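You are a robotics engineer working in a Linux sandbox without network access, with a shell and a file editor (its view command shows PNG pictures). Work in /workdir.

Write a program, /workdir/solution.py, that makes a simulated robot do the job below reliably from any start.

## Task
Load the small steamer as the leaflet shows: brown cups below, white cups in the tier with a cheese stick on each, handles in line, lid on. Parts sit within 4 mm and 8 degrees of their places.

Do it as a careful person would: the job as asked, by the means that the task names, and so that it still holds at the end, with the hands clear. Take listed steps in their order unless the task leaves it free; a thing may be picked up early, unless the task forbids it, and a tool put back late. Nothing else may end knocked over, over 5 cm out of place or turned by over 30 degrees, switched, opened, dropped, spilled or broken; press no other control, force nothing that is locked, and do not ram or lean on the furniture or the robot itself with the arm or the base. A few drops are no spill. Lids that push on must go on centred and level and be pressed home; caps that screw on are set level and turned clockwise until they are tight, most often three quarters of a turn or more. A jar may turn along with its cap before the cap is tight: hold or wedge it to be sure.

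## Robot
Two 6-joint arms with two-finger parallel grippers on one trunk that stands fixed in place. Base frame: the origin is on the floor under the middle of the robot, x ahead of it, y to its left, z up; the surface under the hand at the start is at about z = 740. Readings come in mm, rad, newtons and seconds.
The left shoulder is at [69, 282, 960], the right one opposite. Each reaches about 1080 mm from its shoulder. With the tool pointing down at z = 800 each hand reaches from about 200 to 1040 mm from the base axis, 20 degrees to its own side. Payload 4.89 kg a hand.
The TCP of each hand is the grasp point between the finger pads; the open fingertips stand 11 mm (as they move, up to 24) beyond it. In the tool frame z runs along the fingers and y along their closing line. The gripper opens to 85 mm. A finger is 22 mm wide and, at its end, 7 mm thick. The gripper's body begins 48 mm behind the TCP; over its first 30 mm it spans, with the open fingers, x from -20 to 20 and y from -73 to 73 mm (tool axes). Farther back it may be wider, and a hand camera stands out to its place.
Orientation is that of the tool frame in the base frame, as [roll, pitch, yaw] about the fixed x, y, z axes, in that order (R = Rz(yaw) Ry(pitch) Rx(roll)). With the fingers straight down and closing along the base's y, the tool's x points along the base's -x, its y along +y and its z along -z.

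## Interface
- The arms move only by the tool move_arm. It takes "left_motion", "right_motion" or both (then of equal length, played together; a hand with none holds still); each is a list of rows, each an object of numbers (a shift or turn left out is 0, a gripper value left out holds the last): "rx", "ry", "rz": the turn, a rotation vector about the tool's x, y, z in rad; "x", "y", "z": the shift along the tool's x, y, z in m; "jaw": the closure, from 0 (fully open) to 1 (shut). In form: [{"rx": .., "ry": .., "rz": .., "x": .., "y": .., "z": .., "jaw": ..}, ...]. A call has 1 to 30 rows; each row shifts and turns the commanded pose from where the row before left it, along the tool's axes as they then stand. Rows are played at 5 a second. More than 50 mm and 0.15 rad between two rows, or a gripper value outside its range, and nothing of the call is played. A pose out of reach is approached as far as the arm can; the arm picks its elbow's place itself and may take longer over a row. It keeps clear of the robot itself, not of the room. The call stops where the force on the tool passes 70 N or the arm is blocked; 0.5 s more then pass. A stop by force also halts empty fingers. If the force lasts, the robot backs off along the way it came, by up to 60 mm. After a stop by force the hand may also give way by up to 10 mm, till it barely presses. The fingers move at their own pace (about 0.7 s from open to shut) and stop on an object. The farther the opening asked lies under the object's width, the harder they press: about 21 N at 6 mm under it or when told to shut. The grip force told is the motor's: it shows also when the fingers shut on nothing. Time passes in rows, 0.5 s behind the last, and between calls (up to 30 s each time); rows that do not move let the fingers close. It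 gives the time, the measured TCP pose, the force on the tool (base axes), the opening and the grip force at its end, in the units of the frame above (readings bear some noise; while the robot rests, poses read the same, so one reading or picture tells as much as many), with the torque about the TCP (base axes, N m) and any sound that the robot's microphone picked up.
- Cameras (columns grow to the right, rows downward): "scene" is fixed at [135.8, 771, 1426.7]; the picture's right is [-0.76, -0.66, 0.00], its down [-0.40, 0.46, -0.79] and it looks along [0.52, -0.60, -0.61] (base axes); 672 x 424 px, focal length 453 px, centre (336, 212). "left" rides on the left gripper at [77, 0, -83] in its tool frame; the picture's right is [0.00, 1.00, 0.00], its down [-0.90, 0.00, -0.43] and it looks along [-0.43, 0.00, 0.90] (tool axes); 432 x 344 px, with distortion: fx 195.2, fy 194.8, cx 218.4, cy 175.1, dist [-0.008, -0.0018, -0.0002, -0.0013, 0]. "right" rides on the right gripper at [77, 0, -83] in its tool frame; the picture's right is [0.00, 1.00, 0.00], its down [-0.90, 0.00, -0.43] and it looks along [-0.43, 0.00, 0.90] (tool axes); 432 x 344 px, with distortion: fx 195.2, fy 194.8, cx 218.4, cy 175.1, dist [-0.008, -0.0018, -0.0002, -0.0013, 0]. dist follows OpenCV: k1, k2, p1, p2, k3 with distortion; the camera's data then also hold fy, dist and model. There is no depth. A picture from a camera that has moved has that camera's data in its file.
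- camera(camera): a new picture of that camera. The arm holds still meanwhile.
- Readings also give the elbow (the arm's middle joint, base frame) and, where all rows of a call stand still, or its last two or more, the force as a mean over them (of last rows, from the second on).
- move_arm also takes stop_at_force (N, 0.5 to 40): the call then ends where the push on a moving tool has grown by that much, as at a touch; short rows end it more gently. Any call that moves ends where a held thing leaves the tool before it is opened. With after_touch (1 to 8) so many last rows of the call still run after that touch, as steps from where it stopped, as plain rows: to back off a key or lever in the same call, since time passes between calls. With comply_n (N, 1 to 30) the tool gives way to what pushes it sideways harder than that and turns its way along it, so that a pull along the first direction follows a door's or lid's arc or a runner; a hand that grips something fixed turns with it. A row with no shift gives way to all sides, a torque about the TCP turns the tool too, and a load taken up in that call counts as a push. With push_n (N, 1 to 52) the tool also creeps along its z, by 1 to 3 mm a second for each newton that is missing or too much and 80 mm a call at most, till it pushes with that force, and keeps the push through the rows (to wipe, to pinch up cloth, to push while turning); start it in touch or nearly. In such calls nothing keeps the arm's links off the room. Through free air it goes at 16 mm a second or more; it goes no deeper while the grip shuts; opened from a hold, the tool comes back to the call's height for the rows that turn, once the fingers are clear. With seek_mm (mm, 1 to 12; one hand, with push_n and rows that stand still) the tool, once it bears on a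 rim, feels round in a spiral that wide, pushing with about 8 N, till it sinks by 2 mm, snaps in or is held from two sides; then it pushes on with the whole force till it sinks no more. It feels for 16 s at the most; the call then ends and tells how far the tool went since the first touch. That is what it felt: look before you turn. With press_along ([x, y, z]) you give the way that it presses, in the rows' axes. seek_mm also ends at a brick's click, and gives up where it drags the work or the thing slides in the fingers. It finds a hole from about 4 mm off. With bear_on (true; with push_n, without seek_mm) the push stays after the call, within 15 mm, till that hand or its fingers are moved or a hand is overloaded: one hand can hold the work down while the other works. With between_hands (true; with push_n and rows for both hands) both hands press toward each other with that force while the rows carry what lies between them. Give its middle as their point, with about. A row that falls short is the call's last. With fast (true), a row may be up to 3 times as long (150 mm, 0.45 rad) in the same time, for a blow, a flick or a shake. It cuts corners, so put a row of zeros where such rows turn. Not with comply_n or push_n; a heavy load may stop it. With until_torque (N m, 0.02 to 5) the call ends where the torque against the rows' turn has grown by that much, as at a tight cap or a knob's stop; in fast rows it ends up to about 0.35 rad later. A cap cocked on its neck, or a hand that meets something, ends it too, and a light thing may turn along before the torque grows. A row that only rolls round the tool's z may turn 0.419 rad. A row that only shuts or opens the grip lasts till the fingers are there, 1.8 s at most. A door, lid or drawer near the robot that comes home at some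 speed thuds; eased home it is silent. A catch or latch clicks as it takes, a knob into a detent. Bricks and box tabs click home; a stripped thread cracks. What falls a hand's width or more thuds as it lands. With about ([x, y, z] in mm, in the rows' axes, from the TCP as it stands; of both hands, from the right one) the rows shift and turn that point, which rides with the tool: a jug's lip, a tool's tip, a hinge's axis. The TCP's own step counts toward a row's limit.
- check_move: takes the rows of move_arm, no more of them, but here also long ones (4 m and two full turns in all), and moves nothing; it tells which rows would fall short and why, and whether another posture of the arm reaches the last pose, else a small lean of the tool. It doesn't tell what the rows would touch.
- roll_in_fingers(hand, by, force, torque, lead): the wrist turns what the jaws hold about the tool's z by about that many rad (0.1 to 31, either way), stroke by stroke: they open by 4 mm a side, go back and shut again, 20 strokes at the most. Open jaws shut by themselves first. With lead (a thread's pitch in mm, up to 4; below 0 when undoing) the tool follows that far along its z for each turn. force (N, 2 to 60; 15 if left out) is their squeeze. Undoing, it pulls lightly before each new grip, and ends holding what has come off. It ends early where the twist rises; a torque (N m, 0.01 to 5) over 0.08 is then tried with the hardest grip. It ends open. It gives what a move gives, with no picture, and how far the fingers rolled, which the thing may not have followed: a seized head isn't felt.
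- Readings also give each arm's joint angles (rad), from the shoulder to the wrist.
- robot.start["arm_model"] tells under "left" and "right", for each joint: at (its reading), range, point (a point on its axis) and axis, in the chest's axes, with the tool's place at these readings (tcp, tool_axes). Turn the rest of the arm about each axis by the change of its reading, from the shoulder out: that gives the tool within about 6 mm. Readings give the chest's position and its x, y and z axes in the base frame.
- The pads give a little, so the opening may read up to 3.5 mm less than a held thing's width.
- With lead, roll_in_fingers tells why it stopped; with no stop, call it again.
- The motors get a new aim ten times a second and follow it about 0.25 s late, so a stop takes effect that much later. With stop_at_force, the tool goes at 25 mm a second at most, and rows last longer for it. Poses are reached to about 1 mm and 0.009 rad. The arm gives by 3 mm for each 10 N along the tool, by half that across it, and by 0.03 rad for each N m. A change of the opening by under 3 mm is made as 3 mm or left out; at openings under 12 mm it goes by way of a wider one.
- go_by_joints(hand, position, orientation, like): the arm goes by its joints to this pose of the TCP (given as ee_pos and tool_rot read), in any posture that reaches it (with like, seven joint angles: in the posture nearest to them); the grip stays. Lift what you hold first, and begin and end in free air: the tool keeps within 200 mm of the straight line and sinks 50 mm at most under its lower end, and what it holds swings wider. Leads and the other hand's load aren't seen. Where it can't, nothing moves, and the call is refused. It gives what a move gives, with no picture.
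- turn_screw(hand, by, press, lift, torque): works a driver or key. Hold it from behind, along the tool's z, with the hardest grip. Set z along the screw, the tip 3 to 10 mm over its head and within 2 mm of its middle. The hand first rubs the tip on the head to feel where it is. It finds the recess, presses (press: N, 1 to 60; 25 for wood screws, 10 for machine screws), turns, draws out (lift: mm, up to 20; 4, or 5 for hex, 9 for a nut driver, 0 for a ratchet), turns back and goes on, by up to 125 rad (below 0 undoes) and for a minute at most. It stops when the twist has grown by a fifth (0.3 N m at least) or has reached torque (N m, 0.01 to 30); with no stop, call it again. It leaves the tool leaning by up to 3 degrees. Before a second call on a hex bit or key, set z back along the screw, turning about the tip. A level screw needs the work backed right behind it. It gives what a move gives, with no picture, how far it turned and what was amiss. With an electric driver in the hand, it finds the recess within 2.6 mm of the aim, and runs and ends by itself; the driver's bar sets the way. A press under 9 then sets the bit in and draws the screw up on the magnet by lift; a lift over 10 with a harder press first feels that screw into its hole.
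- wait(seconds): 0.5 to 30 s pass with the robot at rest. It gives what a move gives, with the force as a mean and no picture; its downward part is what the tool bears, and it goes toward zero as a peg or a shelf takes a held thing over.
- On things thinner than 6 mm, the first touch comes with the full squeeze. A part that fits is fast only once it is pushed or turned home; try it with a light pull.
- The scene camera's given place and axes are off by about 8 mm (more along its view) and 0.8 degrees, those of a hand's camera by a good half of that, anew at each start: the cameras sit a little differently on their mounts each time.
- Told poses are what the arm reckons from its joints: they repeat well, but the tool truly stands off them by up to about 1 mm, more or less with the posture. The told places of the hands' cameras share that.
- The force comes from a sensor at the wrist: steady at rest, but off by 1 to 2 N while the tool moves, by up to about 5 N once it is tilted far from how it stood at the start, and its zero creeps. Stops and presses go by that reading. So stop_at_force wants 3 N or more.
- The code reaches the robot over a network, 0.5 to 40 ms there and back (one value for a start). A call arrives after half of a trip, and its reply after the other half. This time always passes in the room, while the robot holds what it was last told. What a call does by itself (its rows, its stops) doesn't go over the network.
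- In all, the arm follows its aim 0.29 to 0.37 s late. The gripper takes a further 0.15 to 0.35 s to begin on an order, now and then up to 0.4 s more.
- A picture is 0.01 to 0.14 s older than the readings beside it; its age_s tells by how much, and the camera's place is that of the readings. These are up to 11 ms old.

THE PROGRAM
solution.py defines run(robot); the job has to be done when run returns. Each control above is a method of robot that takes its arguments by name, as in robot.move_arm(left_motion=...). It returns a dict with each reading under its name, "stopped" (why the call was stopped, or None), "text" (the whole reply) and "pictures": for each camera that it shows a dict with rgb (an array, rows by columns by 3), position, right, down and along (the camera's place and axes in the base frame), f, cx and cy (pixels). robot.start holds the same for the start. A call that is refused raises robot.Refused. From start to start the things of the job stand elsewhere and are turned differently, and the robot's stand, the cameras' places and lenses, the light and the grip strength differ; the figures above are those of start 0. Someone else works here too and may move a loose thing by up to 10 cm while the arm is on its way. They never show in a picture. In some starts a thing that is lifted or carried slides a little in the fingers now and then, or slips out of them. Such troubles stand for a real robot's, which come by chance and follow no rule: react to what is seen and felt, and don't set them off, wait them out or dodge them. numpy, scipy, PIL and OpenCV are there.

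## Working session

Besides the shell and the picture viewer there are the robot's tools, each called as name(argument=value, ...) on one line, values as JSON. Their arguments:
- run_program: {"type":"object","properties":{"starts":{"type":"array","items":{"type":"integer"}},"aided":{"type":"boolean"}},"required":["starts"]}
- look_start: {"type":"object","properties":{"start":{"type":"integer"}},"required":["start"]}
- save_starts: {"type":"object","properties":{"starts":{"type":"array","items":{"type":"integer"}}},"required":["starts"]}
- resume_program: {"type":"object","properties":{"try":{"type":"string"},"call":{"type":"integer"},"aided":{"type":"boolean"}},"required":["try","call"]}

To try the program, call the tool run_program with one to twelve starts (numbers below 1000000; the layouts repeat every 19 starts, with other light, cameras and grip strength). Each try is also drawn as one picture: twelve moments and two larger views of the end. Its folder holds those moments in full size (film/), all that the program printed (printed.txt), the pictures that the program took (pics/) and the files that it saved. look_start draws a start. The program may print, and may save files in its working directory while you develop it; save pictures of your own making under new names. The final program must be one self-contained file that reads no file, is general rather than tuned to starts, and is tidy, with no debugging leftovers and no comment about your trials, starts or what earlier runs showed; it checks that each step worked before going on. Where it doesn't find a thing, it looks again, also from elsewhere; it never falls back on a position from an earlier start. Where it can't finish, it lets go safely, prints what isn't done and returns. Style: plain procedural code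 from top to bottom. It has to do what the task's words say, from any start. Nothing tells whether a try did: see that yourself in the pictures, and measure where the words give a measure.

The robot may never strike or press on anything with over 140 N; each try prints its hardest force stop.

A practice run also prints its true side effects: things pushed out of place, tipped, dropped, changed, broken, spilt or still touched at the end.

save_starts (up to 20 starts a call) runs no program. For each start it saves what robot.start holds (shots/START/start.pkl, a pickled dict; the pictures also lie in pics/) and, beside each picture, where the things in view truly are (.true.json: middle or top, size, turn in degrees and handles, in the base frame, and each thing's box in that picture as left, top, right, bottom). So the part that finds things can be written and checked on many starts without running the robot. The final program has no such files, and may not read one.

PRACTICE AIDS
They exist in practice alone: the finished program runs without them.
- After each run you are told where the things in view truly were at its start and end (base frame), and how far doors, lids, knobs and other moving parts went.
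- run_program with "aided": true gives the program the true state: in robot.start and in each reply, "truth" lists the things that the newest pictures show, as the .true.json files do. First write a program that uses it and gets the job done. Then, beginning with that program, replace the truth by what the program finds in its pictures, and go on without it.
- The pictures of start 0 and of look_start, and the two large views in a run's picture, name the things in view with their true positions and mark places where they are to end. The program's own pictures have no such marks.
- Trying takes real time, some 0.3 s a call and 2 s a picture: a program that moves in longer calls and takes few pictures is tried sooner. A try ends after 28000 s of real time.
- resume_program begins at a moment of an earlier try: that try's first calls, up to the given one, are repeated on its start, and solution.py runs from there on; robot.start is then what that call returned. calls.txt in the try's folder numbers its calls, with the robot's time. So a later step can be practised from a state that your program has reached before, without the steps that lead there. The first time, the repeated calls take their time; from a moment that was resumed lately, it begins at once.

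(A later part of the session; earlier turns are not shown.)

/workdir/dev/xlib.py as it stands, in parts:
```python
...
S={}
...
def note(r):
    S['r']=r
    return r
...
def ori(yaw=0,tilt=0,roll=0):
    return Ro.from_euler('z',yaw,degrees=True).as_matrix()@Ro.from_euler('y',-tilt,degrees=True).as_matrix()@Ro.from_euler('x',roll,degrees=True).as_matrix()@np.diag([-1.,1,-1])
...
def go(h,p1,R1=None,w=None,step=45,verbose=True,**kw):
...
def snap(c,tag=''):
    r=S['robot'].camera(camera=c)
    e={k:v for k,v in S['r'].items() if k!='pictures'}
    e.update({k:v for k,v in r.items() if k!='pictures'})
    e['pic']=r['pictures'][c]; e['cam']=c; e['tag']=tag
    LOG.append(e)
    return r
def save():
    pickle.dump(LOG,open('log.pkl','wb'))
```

```bash
cd /workdir; ls runs/003_start0 runs/003_start0/pics | head -30; head -60 runs/003_start0/printed.txt | cut -c1-420; cat > dev/mont.py <<'E'
import pickle,sys,cv2,numpy as np
def montage(ims,cols,s,out='/workdir/v.png'):
    ims=[cv2.resize(i,None,fx=s,fy=s,interpolation=cv2.INTER_CUBIC) if s!=1 else i for i in ims]
    H=max(i.shape[0] for i in ims);W=max(i.shape[1] for i in ims)
    ims=[np.pad(i,((0,H-i.shape[0]),(0,W-i.shape[1]),(0,0))) for i in ims]
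    while len(ims)%cols: ims.append(ims[0]*0)
    cv2.imwrite(out,np.vstack([np.hstack(ims[i:i+cols]) for i in range(0,len(ims),cols)])[:,:,::-1])
if __name__=='__main__':
    L=pickle.load(open(sys.argv[1],'rb'))
    tags=sys.argv[4:]
    ims=[]
    for t in tags:
        e=L[int(t)] if t.isdigit() else [e for e in L if e['tag']==t][0]
        ims.append(e['pic']['rgb'])
    montage(ims,int(sys.argv[2]),float(sys.argv[3]))
E
python3 dev/mont.py runs/003_start0/log.pkl 2 2 leaf0 leaf1 leaf2 leaf3
```

```text
runs/003_start0:
calls.txt
film
film.png
log.pkl
pics
printed.txt
solution.py

runs/003_start0/pics:
000_left.json
000_left.png
000_right.json
000_right.png
000_scene.json
000_scene.png
002_left.json
002_left.png
004_left.json
004_left.png
006_left.json
006_left.png
009_left.json
009_left.png
012_left.json
012_left.png
016_left.json
016_left.png
018_left.json
018_left.png
left to [ 700.  330. 1050.] err [-0.3  0.6 -0.1] [0.03 0.   0.03] open 85.0 F [0.5, 0.8, 0.4] M [-0.11, 0.07, 0.01] g 0.0 t 1.4 None []
time_s: 1.4
left_ee_pos: [699.7, 330.6, 1049.9]
left_tool_rot: [3.141, 0.0, -3.141]
left_ft_force: [0.5, 0.8, 0.4]
left_moment: [-0.11, 0.07, 0.01]
left_opening: 85.0
left_grip_force: 0.0
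left_joint angles: [-0.07, 0.351, 0.0, 1.393, 1.744, 1.571, -0.07]
left_elbow: [206.0, 423.1, 1359.0]
right_ee_pos: [539.7, -149.5, 1104.8]
right_tool_rot: [3.141, 0.0, -3.14]
right_ft_force: [-0.7, -0.5, 0.2]
right_moment: [0.07, -0.09, 0.01]
right_opening: 85.0
right_grip_force: 0.0
right_joint angles: [0.267, 0.103, 0.0, 1.559, 1.662, 1.571, 0.267]
right_elbow: [101.0, -402.0, 1383.1]
left joints allow a turn about the tool's z of: [2.967, -3.142]
chest position: [0.1, -0.0, 960.1]
chest axes: [[1.0, 0.0, 0.0], [0.0, 1.0, 0.0], [0.0, 0.0, 1.0]]
['stopped', 'text', 'time_s', 'left_ee_pos', 'left_tool_rot', 'left_ft_force', 'left_moment', 'left_opening', 'left_grip_force', 'left_joint angles', 'left_elbow', 'right_ee_pos', 'right_tool_rot', 'right_ft_force', 'right_moment', 'right_opening', 'right_grip_force', 'right_joint angles', 'right_elbow', "left joints allow a turn about the tool's z of", 'chest position', 'chest axes', 'truth', 'pictures']
taken
['stopped', 'text', 'taken', 'truth', 'pictures']
left to [880. 350. 960.] err [ 0.5 -0.5  0.2] [0.12 0.35 0.09] open 85.0 F [0.2, 1.2, -4.1] M [-0.19, -0.25, -0.19] g 0.1 t 3.4 None []
left to [930. 440. 900.] err [ 0.2 -0.7 -0.5] [-0.4  -0.32 -0.03] open 85.0 F [0.6, 0.7, -4.3] M [-0.14, -0.27, -0.13] g 0.0 t 4.8 None []
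left to [965. 470. 865.] err [0.7 0.4 0. ] [ 0.08  0.14 -0.13] open 85.0 F [0.5, 0.8, -4.4] M [-0.15, -0.31, -0.17] g 0.1 t 5.9 None []
left to [ 880.  350. 1000.] err [-0.7 -0.4 -0.7] [ 0.38 -0.33  0.06] open 85.0 F [1.0, 1.1, -4.4] M [-0.19, -0.23, -0.21] g 0.2 t 7.5 None []
left to [950. 230. 985.] err [-0.2 -1.1  0.6] [-0.33  0.13 -0.15] open 85.0 F [0.4, 0.9, -4.1] M [-0.16, -0.25, -0.17] g 0.1 t 9.1 None []
left to [ 700.  350. 1000.] err [-0.3  0.3  1.2] [-0.21 -0.52  0.02] open 85.0 F [0.1, 0.1, 0.3] M [-0.02, 0.01, -0.02] g 0.0 t 11.1 None []
left to [800. 393. 900.] err [-0.7  0.2 -1.3] [0.31 0.66 0.03] open 85.0 F [0.4, 0.4, 0.8] M [-0.07, 0.03, 0.04] g 0.1 t 12.7 None []
left to [779. 393. 830.] err [-0.2 -0.3  0.4] [-0.09  0.11  0.09] open 85.0 F [0.2, 0.4, 0.1] M [-0.06, 0.03, 0.01] g 0.0 t 13.7 None []
left to [ 779.  393. 1000.] err [-0.5 -0.1 -0.7] [-0.09 -0.29 -0.02] open 85.0 F [0.4, 0.6, -0.6] M [-0.09, 0.05, 0.01] g 0.0 t 15.2 None []
left to [ 800.   78. 1000.] err [-0.1 -1.3 -0.1] [0.2  0.08 0.06] open 85.0 F [0.4, 0.2, 0.3] M [-0.05, 0.06, 0.0] g 0.0 t 17.4 None []
left to [776.  78. 900.] err [-0.3  1.6  0.2] [-0.21  0.29  0.09] open 85.0 F [0.7, 0.5, 0.1] M [-0.08, 0.09, 0.01] g 0.0 t 18.7 None []
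left to [ 776.   78. 1000.] err [ 0.2 -1.  -0.7] [-0.03 -0.23 -0.32] open 85.0 F [-0.1, 0.5, -0.5] M [-0.07, -0.01, 0.0] g 0.1 t 20.0 None []
left to [ 580.   78. 1000.] err [ 0.6 -0.9 -0.4] [-0.02  0.09 -0.03] open 85.0 F [0.7, 0.2, -2.4] M [-0.04, -0.01, -0.06] g 0.0 t 22.4 None []
left to [600.  78. 830.] err [0.1 1.1 0.9] [ 0.03 -0.11  0.11] open 85.0 F [0.5, 0.9, -2.6] M [-0.09, -0.08, -0.16] g 0.0 t 23.8 None []
left to [600. 240. 900.] err [-0.7 -0.6  0. ] [ 0.18 -0.08 -0.16] open 85.0 F [0.5, 0.8, -3.0] M [-0.09, -0.1, -0.1] g 0.0 t 25.2 None []
left to [620. 393. 840.] err [0.  0.5 0.2] [-0.07  0.22 -0.09] open 85.0 F [0.2, 0.5, -2.8] M [-0.06, -0.1, -0.09] g 0.1 t 26.6 None []
left to [551. 323. 830.] err [ 0.1 -0.9 -0.8] [-0.09 -0.17  0.21] open 85.0 F [0.7, 0.5, -0.6] M [-0.05, 0.1, -0.01] g 0.1 t 28.3 None []
left to [ 600.  400. 1050.] err [0.8 0.2 0.4] [ 0.09 -0.11  0.21] open 85.0 F [0.3, 0.4, -0.6] M [-0.06, 0.05, 0.0] g 0.1 t 30.1 None []
right to [ 779. -227.  950.] err [ 0.1 -0.7  0. ] [0.02 0.17 0.09] open 85.0 F [-0.4, 0.1, 0.5] M [-0.01, -0.05, 0.02] g 0.1 t 32.1 None []
right to [ 600. -227.  950.] err [ 0.4  0.8 -0.5] [ 0.08 -0.02  0.14] open 85.0 F [0.6, 0.0, -0.7] M [-0.04, 0.06, 0.01] g 0.0 t 34.4 None []
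right to [ 620. -227.  840.] err [-0.4 -0.4 -0.5] [-0.17 -0.01 -0.32] open 85.0 F [1.3, -0.3, -0.6] M [-0.03, 0.14, 0.04] g 0.1 t 36.4 None []
right to [ 554. -128.  830.] err [-0.7 -0.1  0.9] [ 0.09 -0.11 -0.03] open 85.0 F [-0.4, -0.6, 0.0] M [0.08, -0.05, -0.01] g 0.0 t 38.0 None []
right to [ 554. -128. 1000.] err [ 0.2 -0.1 -0.5] [-0.09 -0.    0.09] open 85.0 F [-0.1, -0.3, -0.7] M [0.04, -0.03, 0.0] g 0.1 t 39.5 None []
right jaw 70 open 69.8 g 0.0 F [0.1, -0.1, -0.5] t 41.1
right jaw 50 open 49.9 g 0.1 F [0.3, -0.2, 0.0] t 42.3
right jaw 30 open 30.0 g 0.0 F [0.4, -0.6, -0.2] t 43.7
right jaw 13 open 13.3 g 0.0 F [-0.2, -0.3, -0.3] t 45.1
right jaw 0 open 0.0 g 16.6 F [0.3, -0.3, -0.4] t 46.4
right jaw 85 open 85.0 g 0.0 F [0.3, -0.2, -0.7] t 48.2
```

View /workdir/v.png

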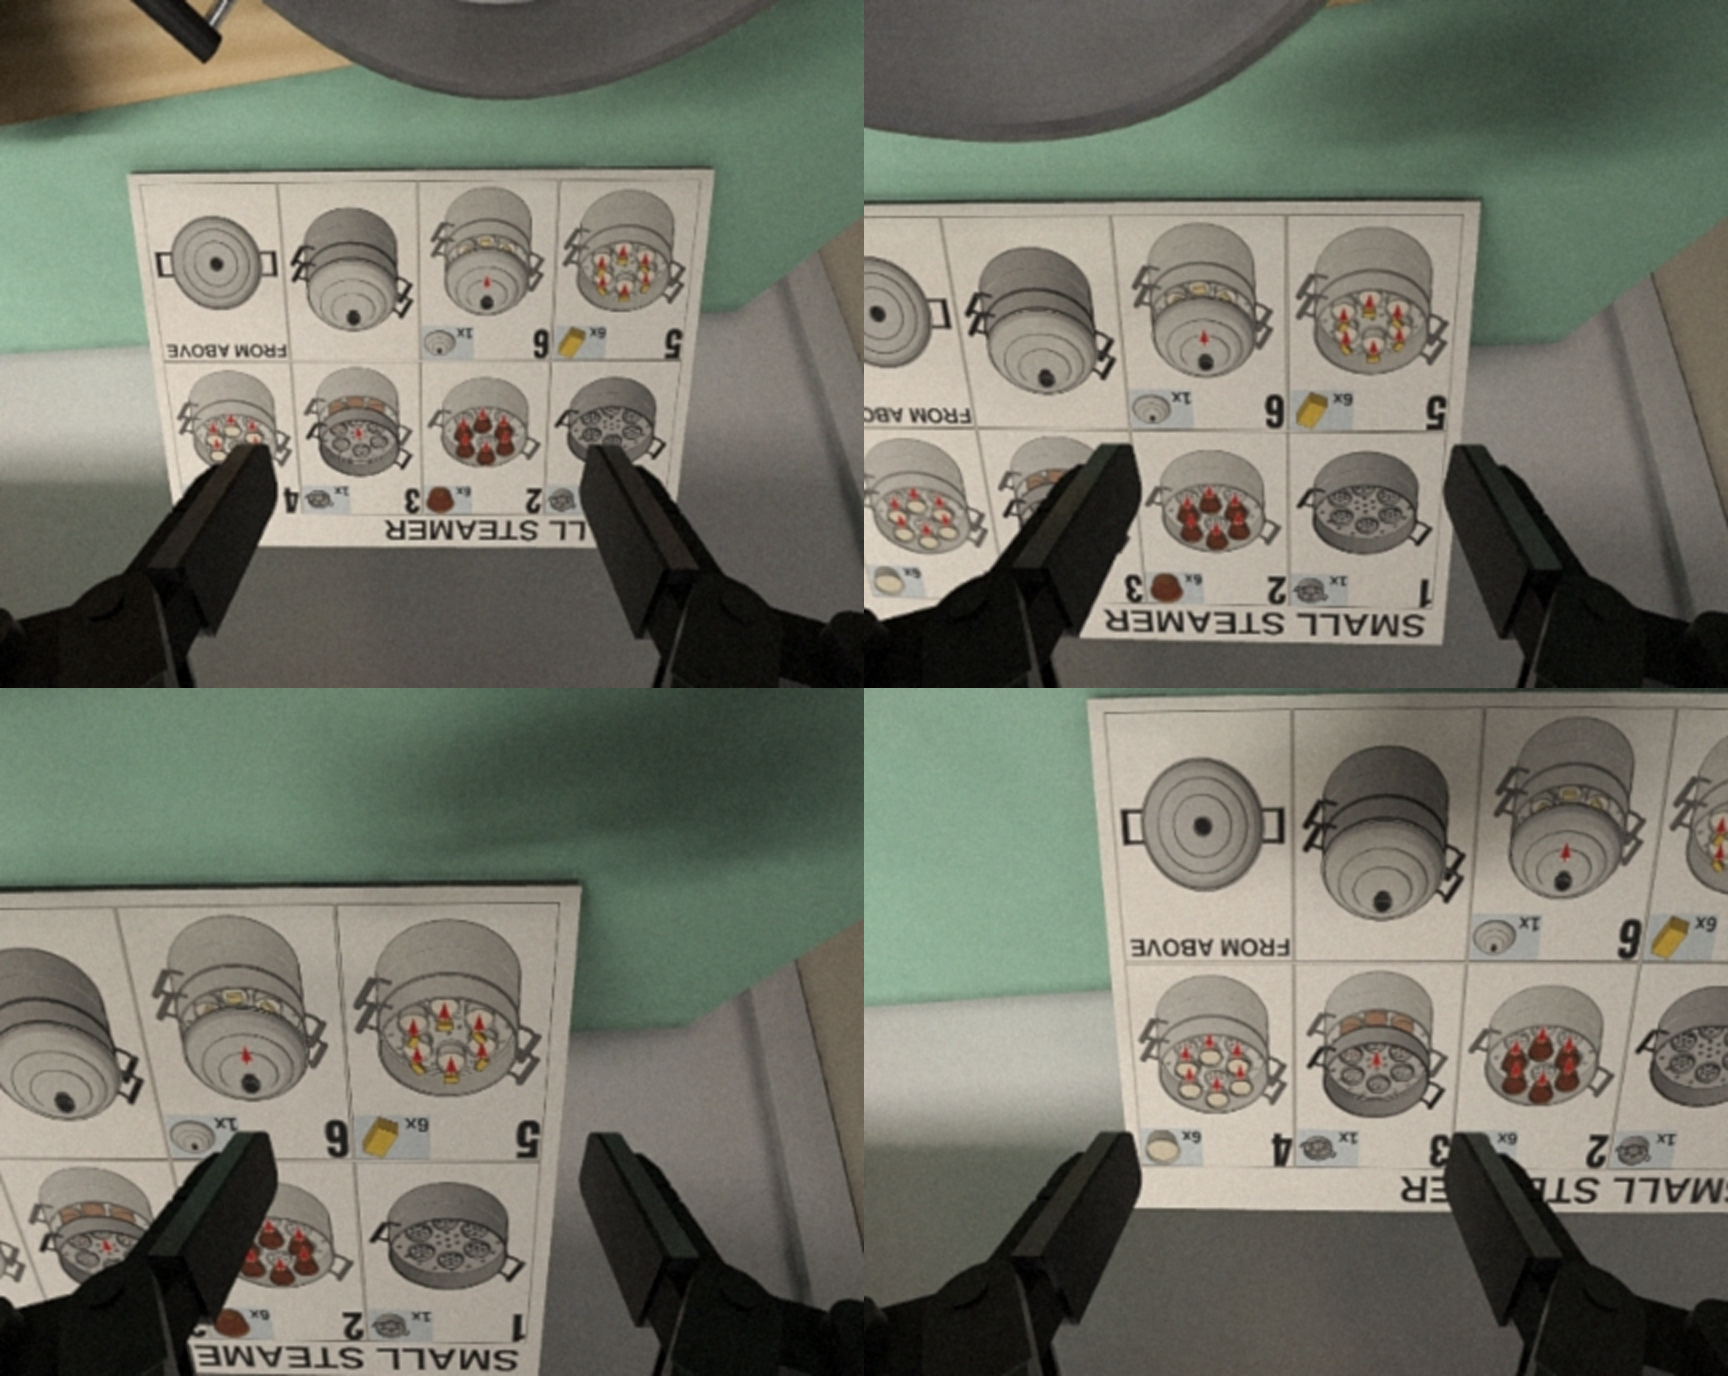

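View /workdir/runs/003_start0/film.png

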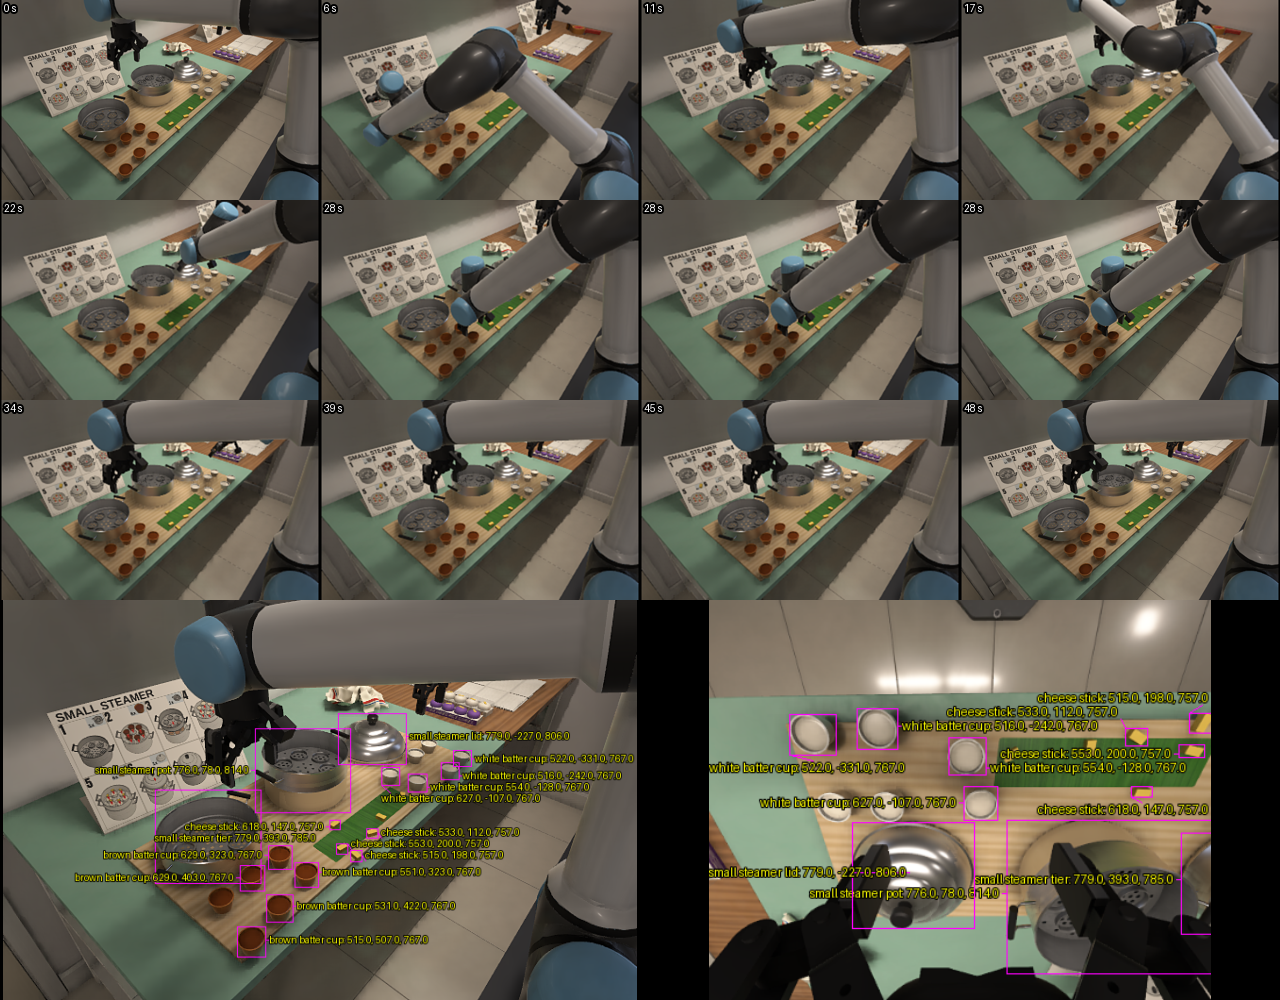

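```bash
cd /workdir; python3 -c "
import pickle,sys; sys.path.insert(0,'dev')
from mont import *
L=pickle.load(open('runs/003_start0/log.pkl','rb'))
im=[e for e in L if e['tag']=='leaf2'][0]['pic']['rgb']
montage([im[105:225,70:285][::-1,::-1].copy()],1,7,'v1.png')
"; python3 dev/mont.py runs/003_start0/log.pkl 3 1.5 tier0 tier1 pot0 pot1 potside tierside cup lid lidside
```

```text
(no output)
```

View /workdir/v1.png

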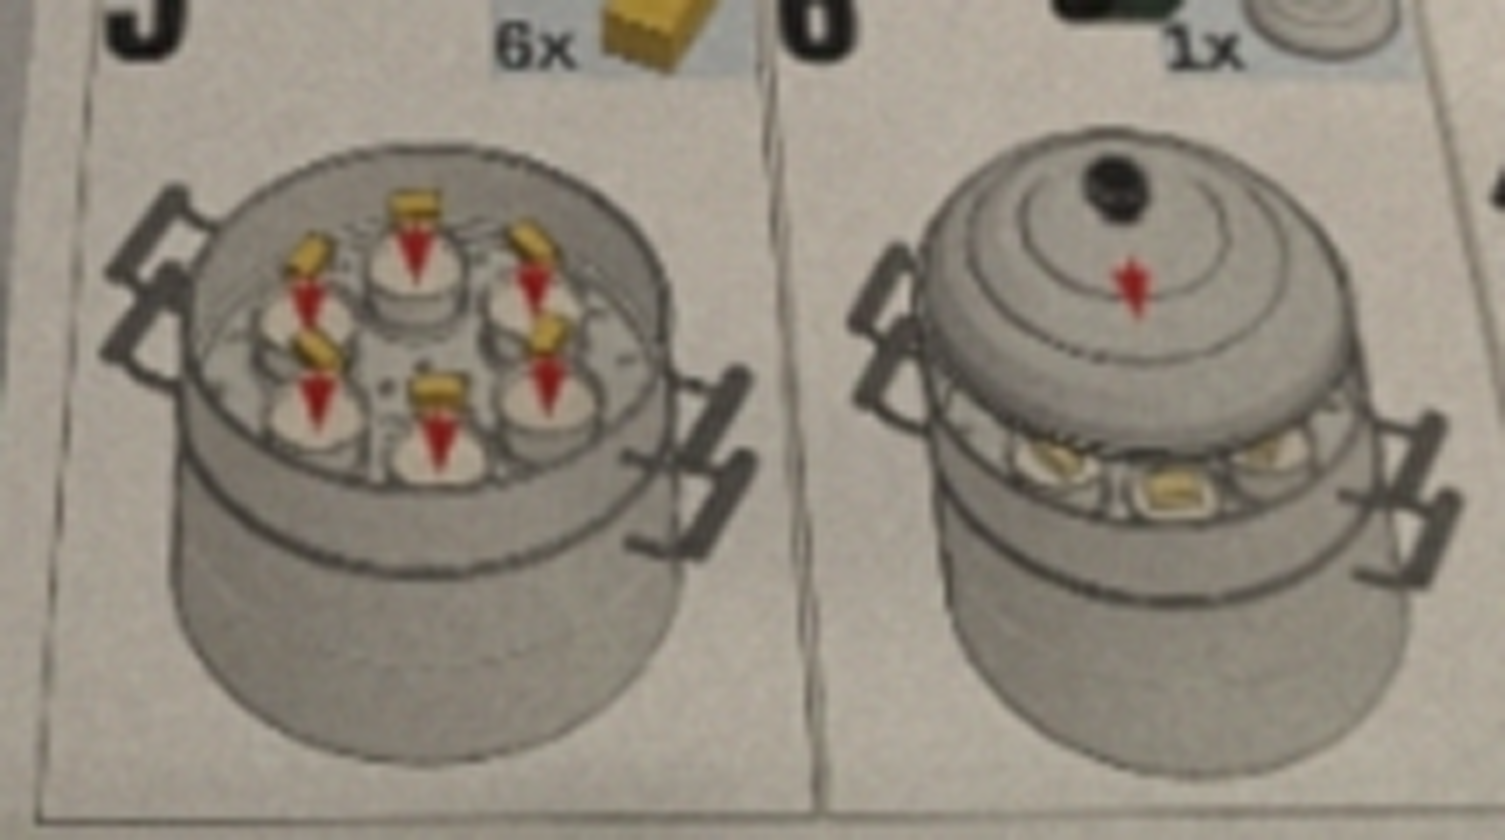

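View /workdir/v.png

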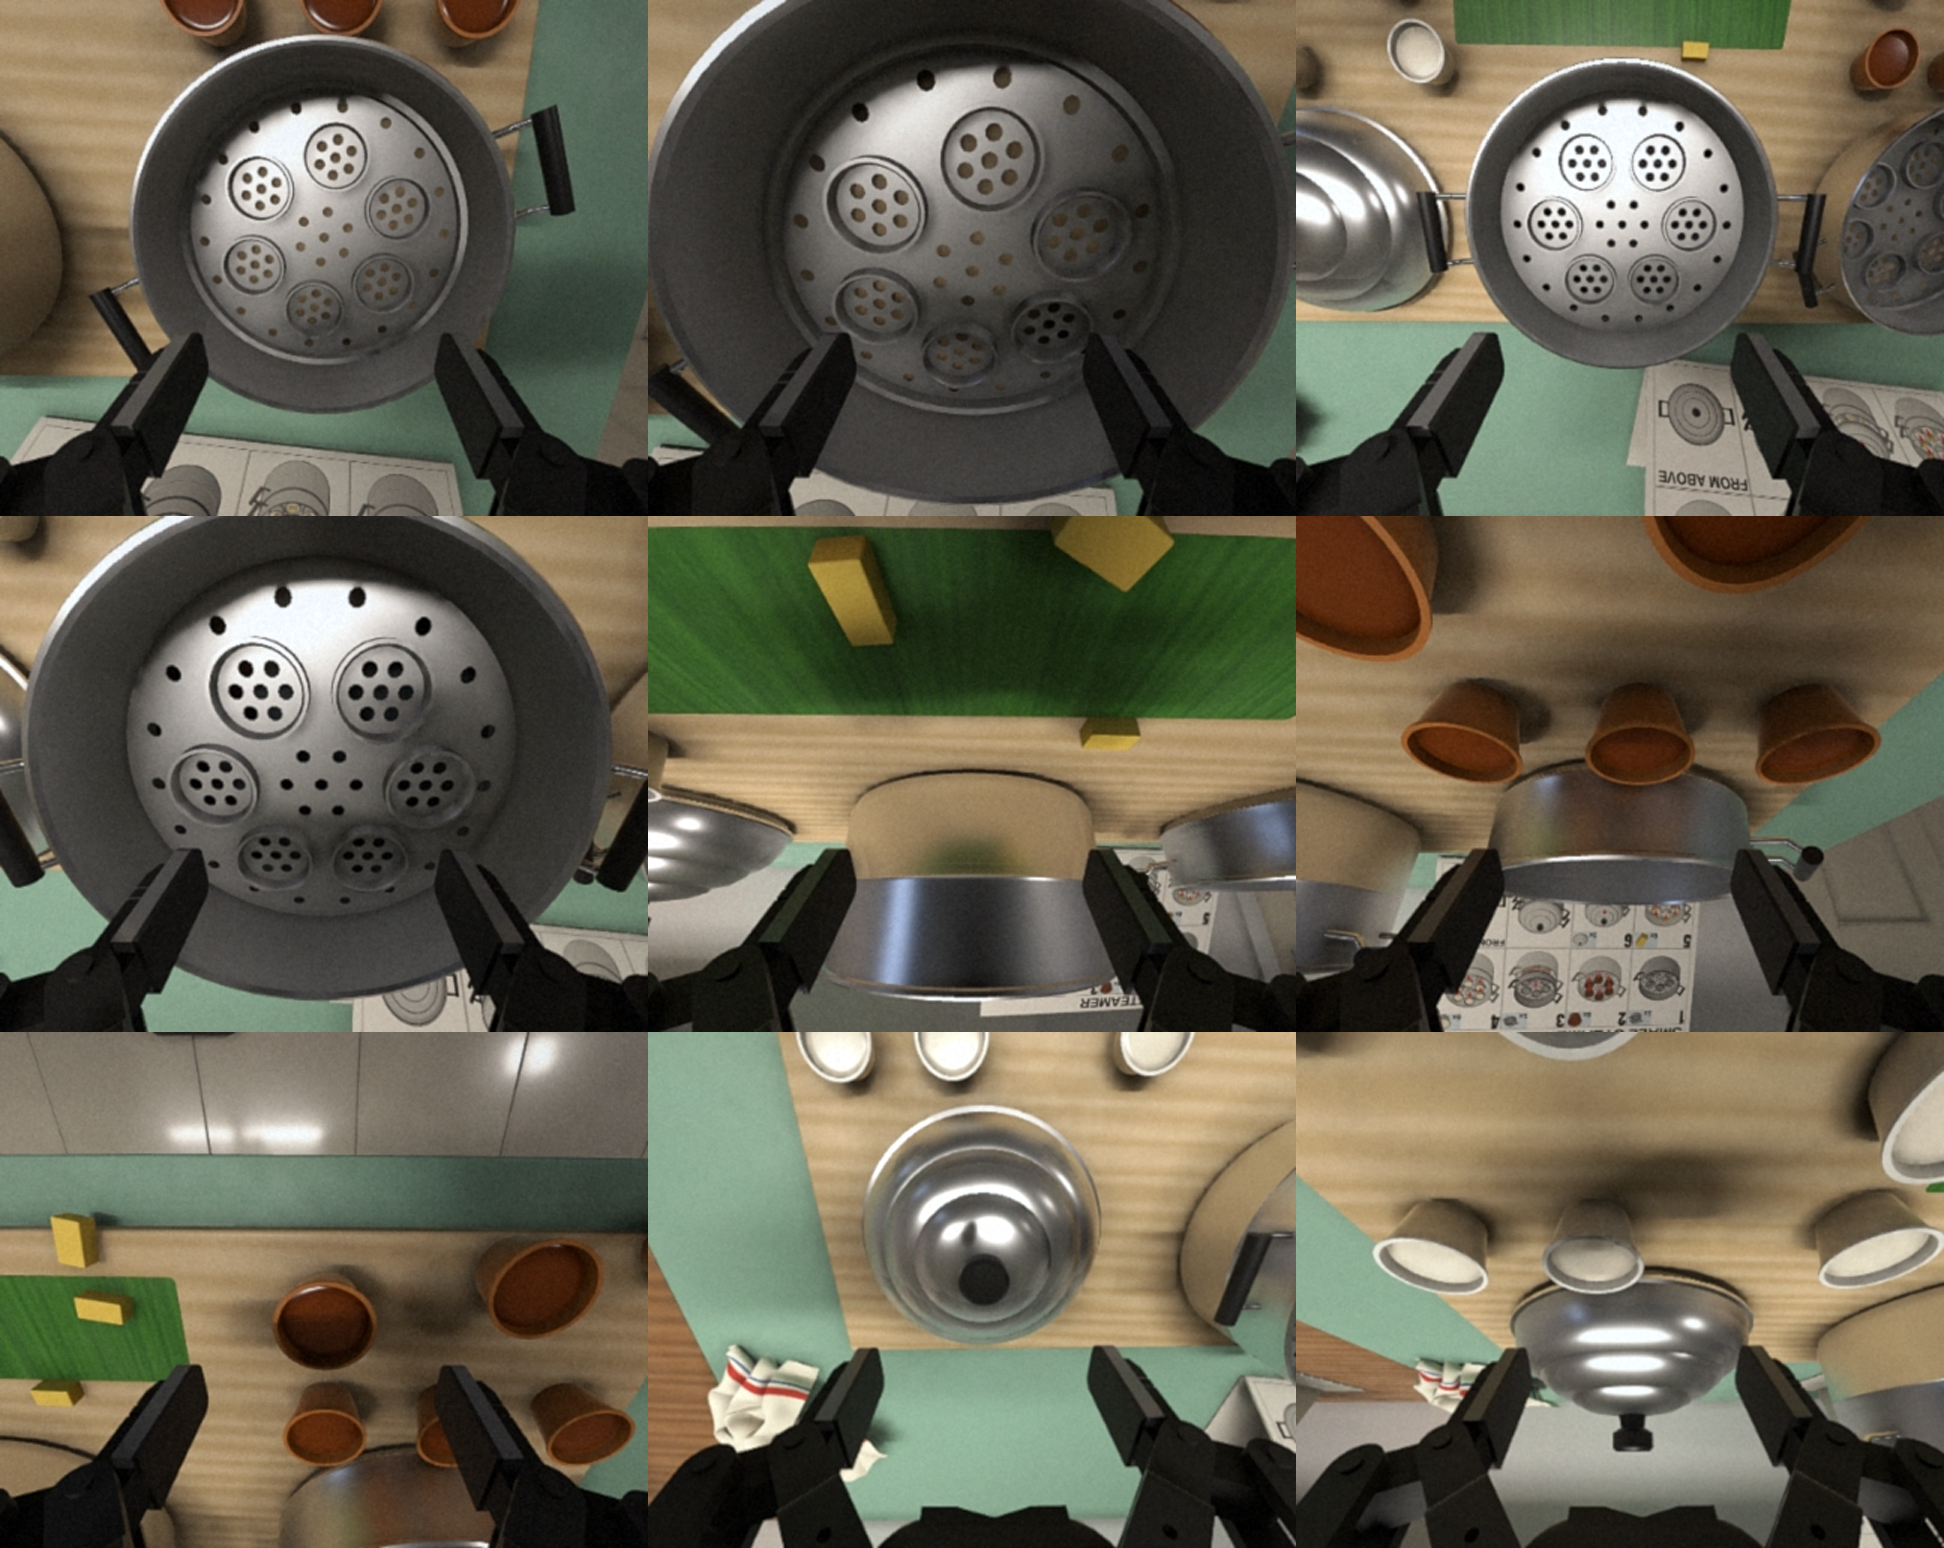

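```bash
cd /workdir; cat > t2.py <<'E'
import pickle,numpy as np,cv2,sys
sys.path.insert(0,'dev')
from mont import *
from scipy.spatial.transform import Rotation as Ro
np.set_printoptions(precision=3,suppress=True,linewidth=200)
L=pickle.load(open('runs/003_start0/log.pkl','rb'))
for e in L:
    h=e['cam']
    if h=='scene': continue
    p=e['pic']; R=Ro.from_euler('xyz',e[h+'_tool_rot']).as_matrix()
    print(e['tag'],h,np.round(R.T@(p['position']-e[h+'_ee_pos']),1),R.T@p['along'],R.T@p['right'],p['age_s'])
print(L[0]['truth'][:2] if isinstance(L[0]['truth'],list) else L[0]['truth'])
ims=[]
for s,b in ((11,(400,0,540,190)),(9,(470,30,610,220)),(13,(110,60,250,250)),(4,(330,0,470,190))):
    d=pickle.load(open(f'shots/{s}/start.pkl','rb'))['pictures']['scene']['rgb']
    ims.append((255*(d[b[1]:b[3],b[0]:b[2]]/255.)**0.55).astype(np.uint8))
montage(ims,4,3.4)
E
python3 t2.py
```

```text
a left [ 75.4  -0.8 -82.7] [-0.431 -0.002  0.902] [0.002 1.    0.003] 0.054
leaf0 left [ 76.1  -0.9 -81.5] [-0.431  0.001  0.902] [ 0.003  1.    -0.   ] 0.038
leaf1 left [ 76.1  -0.5 -81.5] [-0.431  0.001  0.902] [ 0.003  1.    -0.   ] 0.036
leaf2 left [ 76.4  -0.9 -81.6] [-0.43   0.002  0.903] [ 0.003  1.    -0.001] 0.034
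leaf3 left [ 76.3  -0.5 -81.6] [-0.431  0.001  0.902] [ 0.003  1.    -0.   ] 0.033
tier0 left [ 75.5  -0.8 -82.9] [-0.43  -0.002  0.903] [0.001 1.    0.003] 0.037
tier1 left [ 75.8  -0.5 -82.5] [-0.431 -0.002  0.902] [0.001 1.    0.003] 0.043
pot0 left [ 75.6  -0.9 -82.8] [-0.43  -0.001  0.903] [0.003 1.    0.003] 0.023
pot1 left [ 75.5  -0.9 -82.6] [-0.43  -0.     0.903] [0.002 1.    0.002] 0.054
potside left [ 76.   -1.2 -81.7] [-0.43   0.002  0.903] [ 0.003  1.    -0.   ] 0.055
tierside left [ 76.1  -1.1 -82. ] [-0.431  0.002  0.903] [ 0.004  1.    -0.001] 0.039
cup left [ 75.8  -0.9 -82.6] [-0.431 -0.001  0.902] [0.001 1.    0.002] 0.052
lid right [ 77.2   0.9 -82.9] [-0.431 -0.001  0.903] [0.002 1.    0.002] 0.024
lidside right [ 77.4   1.1 -83.2] [-0.431 -0.     0.902] [0.002 1.    0.001] 0.025
wcup right [ 77.1   1.1 -82.7] [-0.43  -0.001  0.903] [0.002 1.    0.002] 0.028
jaw70 right [ 77.6   0.9 -82.8] [-0.431 -0.     0.902] [0.002 1.    0.001] 0.021
jaw50 right [ 77.6   0.9 -82.8] [-0.431 -0.     0.902] [0.002 1.    0.001] 0.026
jaw30 right [ 77.6   1.  -82.8] [-0.431 -0.     0.902] [0.002 1.    0.001] 0.039
jaw13 right [ 77.6   0.9 -82.8] [-0.431 -0.     0.902] [0.002 1.    0.001] 0.053
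jaw0 right [ 77.6   1.  -82.8] [-0.431 -0.     0.902] [0.002 1.    0.001] 0.034
jaw85 right [ 77.6   0.9 -82.8] [-0.431 -0.     0.902] [0.002 1.    0.001] 0.023
[{'name': 'small steamer pot', 'centre': [776.0, 78.0, 814.0], 'size': [296.0, 221.0, 125.0], 'yaw': -90.0, 'tilt': 0, 'foot_top_z': [752.0, 877.0]}, {'name': 'small steamer tier', 'centre': [779.0, 393.0, 785.0], 'size': [296.0, 221.0, 66.0], 'yaw': -68.0, 'tilt': 0, 'foot_top_z': [752.0, 818.0]}]
```

View /workdir/v.png

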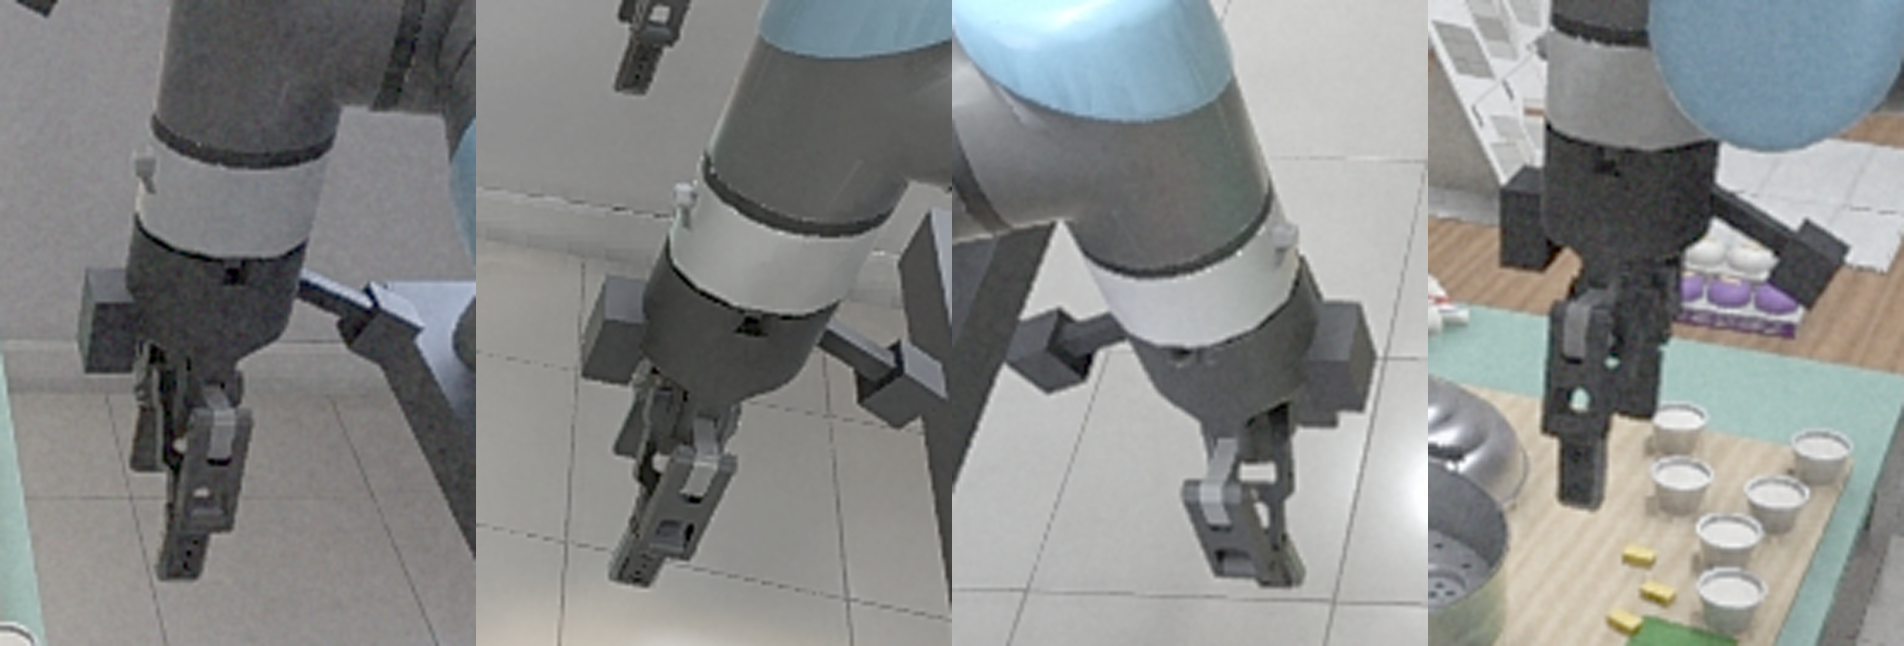

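```bash
cd /workdir; cat > dev/x2.py <<'E'
def run(robot):
    S['robot']=robot; note(robot.start)
    T={t['name']:t for t in robot.start['truth'][::-1]}
    pot=np.array(T['small steamer pot']['centre']); pot[2]=820
    tier=np.array(T['small steamer tier']['centre']); tier[2]=755
    lid=np.array(T['small steamer lid']['centre']); lid[2]=820
    def view(h,c,yaw,tilt,dist,tag):
        b=np.array([60,420 if h=='left' else -420])
        a=np.degrees(np.arctan2(c[1]-b[1],c[0]-b[0]))+(10 if h=='left' else -10)
        R=ori(a+yaw,tilt)
        p=c-R@np.array([-.43,0,.9])*dist-R@np.array([77,0,-83])
        go(h,p,R,verbose=False); snap(h,tag)
    try:
        for h,home in (('left',[500,450,1100]),('right',[500,-450,1100])):
            go('left',[500,450,1100],verbose=False);go('right',[500,-450,1100],verbose=False)
            for yaw,tilt,dist in ((0,0,300),(0,0,220),(0,-15,240),(0,10,260),(50,0,240),(100,0,240),(150,0,240),(160,-20,240),(160,-35,280),(100,-10,300),(0,0,300),(-50,0,240),(-100,0,240),(-150,0,240),(-160,-25,220),(-100,0,280),(0,0,280)):
                view(h,pot,yaw,tilt,dist,'pot')
            if h=='left':
                view(h,tier,0,0,340,'tier')
                for yaw,tilt,dist in ((0,0,220),(0,-20,240),(0,15,240),(80,0,240),(160,-20,240),(80,0,300),(0,0,340)):
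                    view(h,tier,yaw,tilt,dist,'tier')
            else:
                for yaw,tilt,dist in ((0,0,280),(0,-20,240),(0,25,260),(0,38,240),(0,0,260),(-80,0,240),(-160,-25,220),(-80,0,300),(0,0,340)):
                    view(h,lid,yaw,tilt,dist,'lid')
            go(h,home,ori(0,0),verbose=False)
    finally:
        save()
E
cat dev/xlib.py dev/x2.py > solution.py
```

```text
(no output)
```

run_program(starts=[0,11], aided=true)

```text
start 0: the program ran to its end; ended at 119 s after 108 calls; force stops 0; side effects: none; picture: runs/004_start0/film.png
truly, at the start (base frame, mm): small steamer pot middle [776.0, 78.0, 814.0], turned -90.0 degrees; small steamer tier middle [779.0, 393.0, 785.0], turned -68.0 degrees; small steamer lid middle [779.0, -227.0, 806.0], turned -90.0 degrees; brown batter cup middle [551.0, 323.0, 767.0], turned -90.0 degrees; white batter cup middle [554.0, -128.0, 767.0], turned -50.0 degrees; cheese stick middle [553.0, 200.0, 757.0], turned -11.0 degrees; brown batter cup middle [531.0, 422.0, 767.0], turned -95.0 degrees; white batter cup middle [516.0, -242.0, 767.0], turned 36.0 degrees; cheese stick middle [618.0, 147.0, 757.0], turned -2.0 degrees; brown batter cup middle [515.0, 507.0, 767.0], turned -131.0 degrees; white batter cup middle [522.0, -331.0, 767.0], turned -92.0 degrees; cheese stick middle [533.0, 112.0, 757.0], turned -27.0 degrees; brown batter cup middle [629.0, 323.0, 767.0], turned -90.0 degrees; white batter cup middle [627.0, -107.0, 767.0], turned 85.0 degrees; cheese stick middle [515.0, 198.0, 757.0], turned -102.0 degrees; brown batter cup middle [629.0, 403.0, 767.0], turned -90.0 degrees
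truly, at the end (base frame, mm): small steamer pot middle [776.0, 78.0, 814.0], turned -90.0 degrees; small steamer tier middle [779.0, 393.0, 785.0], turned -68.0 degrees; small steamer lid middle [779.0, -227.0, 806.0], turned -90.0 degrees; brown batter cup middle [551.0, 323.0, 767.0], turned -90.0 degrees; white batter cup middle [554.0, -128.0, 767.0], turned -50.0 degrees; cheese stick middle [553.0, 200.0, 757.0], turned -11.0 degrees; brown batter cup middle [531.0, 422.0, 767.0], turned -95.0 degrees; white batter cup middle [516.0, -242.0, 767.0], turned 36.0 degrees; cheese stick middle [618.0, 147.0, 757.0], turned -2.0 degrees; brown batter cup middle [515.0, 507.0, 767.0], turned -131.0 degrees; white batter cup middle [522.0, -331.0, 767.0], turned -92.0 degrees; cheese stick middle [533.0, 112.0, 757.0], turned -27.0 degrees; brown batter cup middle [629.0, 323.0, 767.0], turned -90.0 degrees; white batter cup middle [627.0, -107.0, 767.0], turned 85.0 degrees; cheese stick middle [515.0, 198.0, 757.0], turned -102.0 degrees; brown batter cup middle [629.0, 403.0, 767.0], turned -90.0 degrees

start 11: the program ran to its end; ended at 115 s after 108 calls; force stops 0; side effects: none; picture: runs/004_start11/film.png
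truly, at the start (base frame, mm): small steamer pot middle [826.0, -22.0, 814.0], turned -90.0 degrees; small steamer tier middle [829.0, 293.0, 785.0], turned -68.0 degrees; small steamer lid middle [829.0, -327.0, 806.0], turned -90.0 degrees; brown batter cup middle [595.0, 160.0, 767.0], turned -6.0 degrees; white batter cup middle [609.0, -282.0, 767.0], turned 8.0 degrees; cheese stick middle [665.0, 48.0, 757.0], turned -44.0 degrees; brown batter cup middle [566.0, 316.0, 767.0], turned 91.0 degrees; white batter cup middle [616.0, -357.0, 767.0], turned 105.0 degrees; cheese stick middle [594.0, 105.0, 757.0], turned -36.0 degrees; brown batter cup middle [569.0, 403.0, 767.0], turned -153.0 degrees; white batter cup middle [601.0, -450.0, 767.0], turned 123.0 degrees; cheese stick middle [600.0, -183.0, 757.0], turned 162.0 degrees; brown batter cup middle [598.0, 232.0, 767.0], turned 90.0 degrees; white batter cup middle [679.0, -267.0, 767.0], turned -90.0 degrees; cheese stick middle [586.0, -124.0, 757.0], turned 0.0 degrees; brown batter cup middle [679.0, 303.0, 767.0], turned -90.0 degrees
truly, at the end (base frame, mm): small steamer pot middle [826.0, -22.0, 814.0], turned -90.0 degrees; small steamer tier middle [829.0, 293.0, 785.0], turned -68.0 degrees; small steamer lid middle [829.0, -327.0, 806.0], turned -90.0 degrees; brown batter cup middle [595.0, 160.0, 767.0], turned -6.0 degrees; white batter cup middle [609.0, -282.0, 767.0], turned 8.0 degrees; cheese stick middle [665.0, 48.0, 757.0], turned -44.0 degrees; brown batter cup middle [566.0, 316.0, 767.0], turned 91.0 degrees; white batter cup middle [616.0, -357.0, 767.0], turned 105.0 degrees; cheese stick middle [594.0, 105.0, 757.0], turned -36.0 degrees; brown batter cup middle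 [569.0, 403.0, 767.0], turned -153.0 degrees; white batter cup middle [601.0, -450.0, 767.0], turned 123.0 degrees; cheese stick middle [600.0, -183.0, 757.0], turned 162.0 degrees; brown batter cup middle [598.0, 232.0, 767.0], turned 90.0 degrees; white batter cup middle [679.0, -267.0, 767.0], turned -90.0 degrees; cheese stick middle [586.0, -124.0, 757.0], turned 0.0 degrees; brown batter cup middle [679.0, 303.0, 767.0], turned -90.0 degrees
```

```bash
ls /workdir/runs
```

```text
002_start8
003_start0
004_start0
004_start11
```

```bash
cd /workdir; cat > dev/vlib.py <<'E'
import numpy as np, cv2, pickle
from scipy.spatial.transform import Rotation as Ro
from scipy.optimize import least_squares
np.set_printoptions(precision=2,suppress=True,linewidth=200)
def mkview(e,corr=np.zeros(6),base='cam'):
    p=e['pic']; h=e['cam']
    if base=='cam':
        A=np.array([p['right'],p['down'],p['along']]).T; U,_,Vt=np.linalg.svd(A); A=U@Vt; c=np.array(p['position'])
    else:
        R=Ro.from_euler('xyz',e[h+'_tool_rot']).as_matrix()
        al=np.array([-.4305,0,.9026]); al/=np.linalg.norm(al); rt=np.array([0,1.,0])
        A=R@np.array([rt,np.cross(al,rt),al]).T; c=np.array(e[h+'_ee_pos'])+R@[77,0,-83]
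    return dict(c=c+A@corr[:3],A=A@Ro.from_rotvec(corr[3:6]).as_matrix(),f=p['f'],fy=p['fy'],cx=p['cx'],cy=p['cy'],dist=p['dist'],rgb=p['rgb'])
def project(v,P):
    q=(np.asarray(P,float)-v['c'])@v['A']; z=np.maximum(q[...,2],1e-3)
    x=q[...,0]/z;y=q[...,1]/z; k1,k2,p1,p2,k3=v['dist']; r2=np.minimum(x*x+y*y,4)
    k=1+r2*(k1+r2*(k2+r2*k3))
    return np.stack([v['cx']+v['f']*(x*k+2*p1*x*y+p2*(r2+2*x*x)),v['cy']+v['fy']*(y*k+p1*(r2+2*y*y)+2*p2*x*y)],-1)
def rays(v,uv):
    K=np.array([[v['f'],0,v['cx']],[0,v['fy'],v['cy']],[0,0,1]])
    n=cv2.undistortPoints(np.asarray(uv,float).reshape(-1,1,2),K,np.array(v['dist'],float)).reshape(-1,2)
    return np.c_[n,np.ones(len(n))]@v['A'].T
def onz(v,uv,z):
    r=rays(v,uv); return v['c']+r*((z-v['c'][2])/r[:,2])[:,None]
def rect(v,c,half,res,img=None):
    g=np.arange(-half,half+1e-6,res); X,Y=np.meshgrid(g,g)
    uv=project(v,np.stack([X+c[0],Y+c[1],X*0+c[2]],-1)).astype(np.float32)
    return cv2.remap(v['rgb'] if img is None else img,uv[...,0],uv[...,1],cv2.INTER_CUBIC)
E
cat > t3.py <<'E'
import sys; sys.path.insert(0,'dev')
from vlib import *; from mont import montage
L=pickle.load(open('runs/004_start0/log.pkl','rb'))
e=L[2]; v=mkview(e)
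im=rect(v,[776,78,820],110,.25)
g=cv2.cvtColor(im,cv2.COLOR_RGB2GRAY).astype(np.float32)
bg=cv2.morphologyEx(g,cv2.MORPH_CLOSE,np.ones((41,41)))
m=(g<0.5*bg).astype(np.uint8)
n,lab,st,ce=cv2.connectedComponentsWithStats(m)
P=np.array([ce[i]*.25-110 for i in range(1,n) if 100<st[i,4]<700 and st[i,2]<32 and st[i,3]<32])
print(len(P)); c=P[np.argmin(np.linalg.norm(P,axis=1))]; print(c)
Q=P-c; r=np.hypot(*Q.T); a=np.degrees(np.arctan2(Q[:,1],Q[:,0]))
for i in np.argsort(r): print(round(r[i],1),round(a[i],1),end=' | ')
print(np.sqrt(np.median([st[i,4] for i in range(1,n) if 100<st[i,4]<700])/np.pi)*.5)
e=[e for e in L if e['tag']=='tier'][2]
montage([im,rect(mkview(e),[779,393,755],110,.25)],2,.8)
E
python3 t3.py
```

```text
69
[ 2.82 -4.56]
0.0 0.0 | 20.8 -149.9 | 20.9 149.6 | 21.0 -89.7 | 21.0 30.0 | 21.0 -30.0 | 21.1 90.1 | 49.8 -90.0 | 49.9 -30.0 | 49.9 150.0 | 49.9 29.9 | 50.0 -150.0 | 50.1 89.8 | 57.6 138.5 | 57.6 -41.5 | 57.6 18.4 | 57.6 -78.7 | 57.6 -161.4 | 57.7 161.2 | 57.7 -101.2 | 57.7 41.6 | 57.7 78.5 | 57.7 -18.5 | 57.7 -138.5 | 57.8 101.2 | 62.8 -30.0 | 63.0 -149.9 | 63.0 -89.9 | 63.0 149.8 | 63.1 29.9 | 63.2 89.9 | 70.5 -159.2 | 70.5 -20.7 | 70.5 39.2 | 70.6 -140.7 | 70.6 -39.3 | 70.6 -80.7 | 70.6 -99.4 | 70.7 140.5 | 70.7 159.3 | 70.7 20.7 | 70.8 80.6 | 70.9 99.2 | 76.0 -30.1 | 76.1 -90.1 | 76.2 30.0 | 76.2 149.9 | 76.3 89.8 | 76.3 -150.0 | 78.6 -44.8 | 96.5 29.9 | 98.1 -30.1 | 98.2 9.2 | 98.3 50.1 | 98.4 -50.1 | 98.5 -10.1 | 98.6 -70.0 | 98.8 -90.0 | 98.9 69.9 | 98.9 -110.0 | 99.0 -149.8 | 99.1 149.8 | 99.1 129.9 | 99.1 -130.0 | 99.1 89.8 | 99.1 109.8 | 99.3 169.9 | 115.3 -115.2 | 121.7 44.0 | 7.007089263299685
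```

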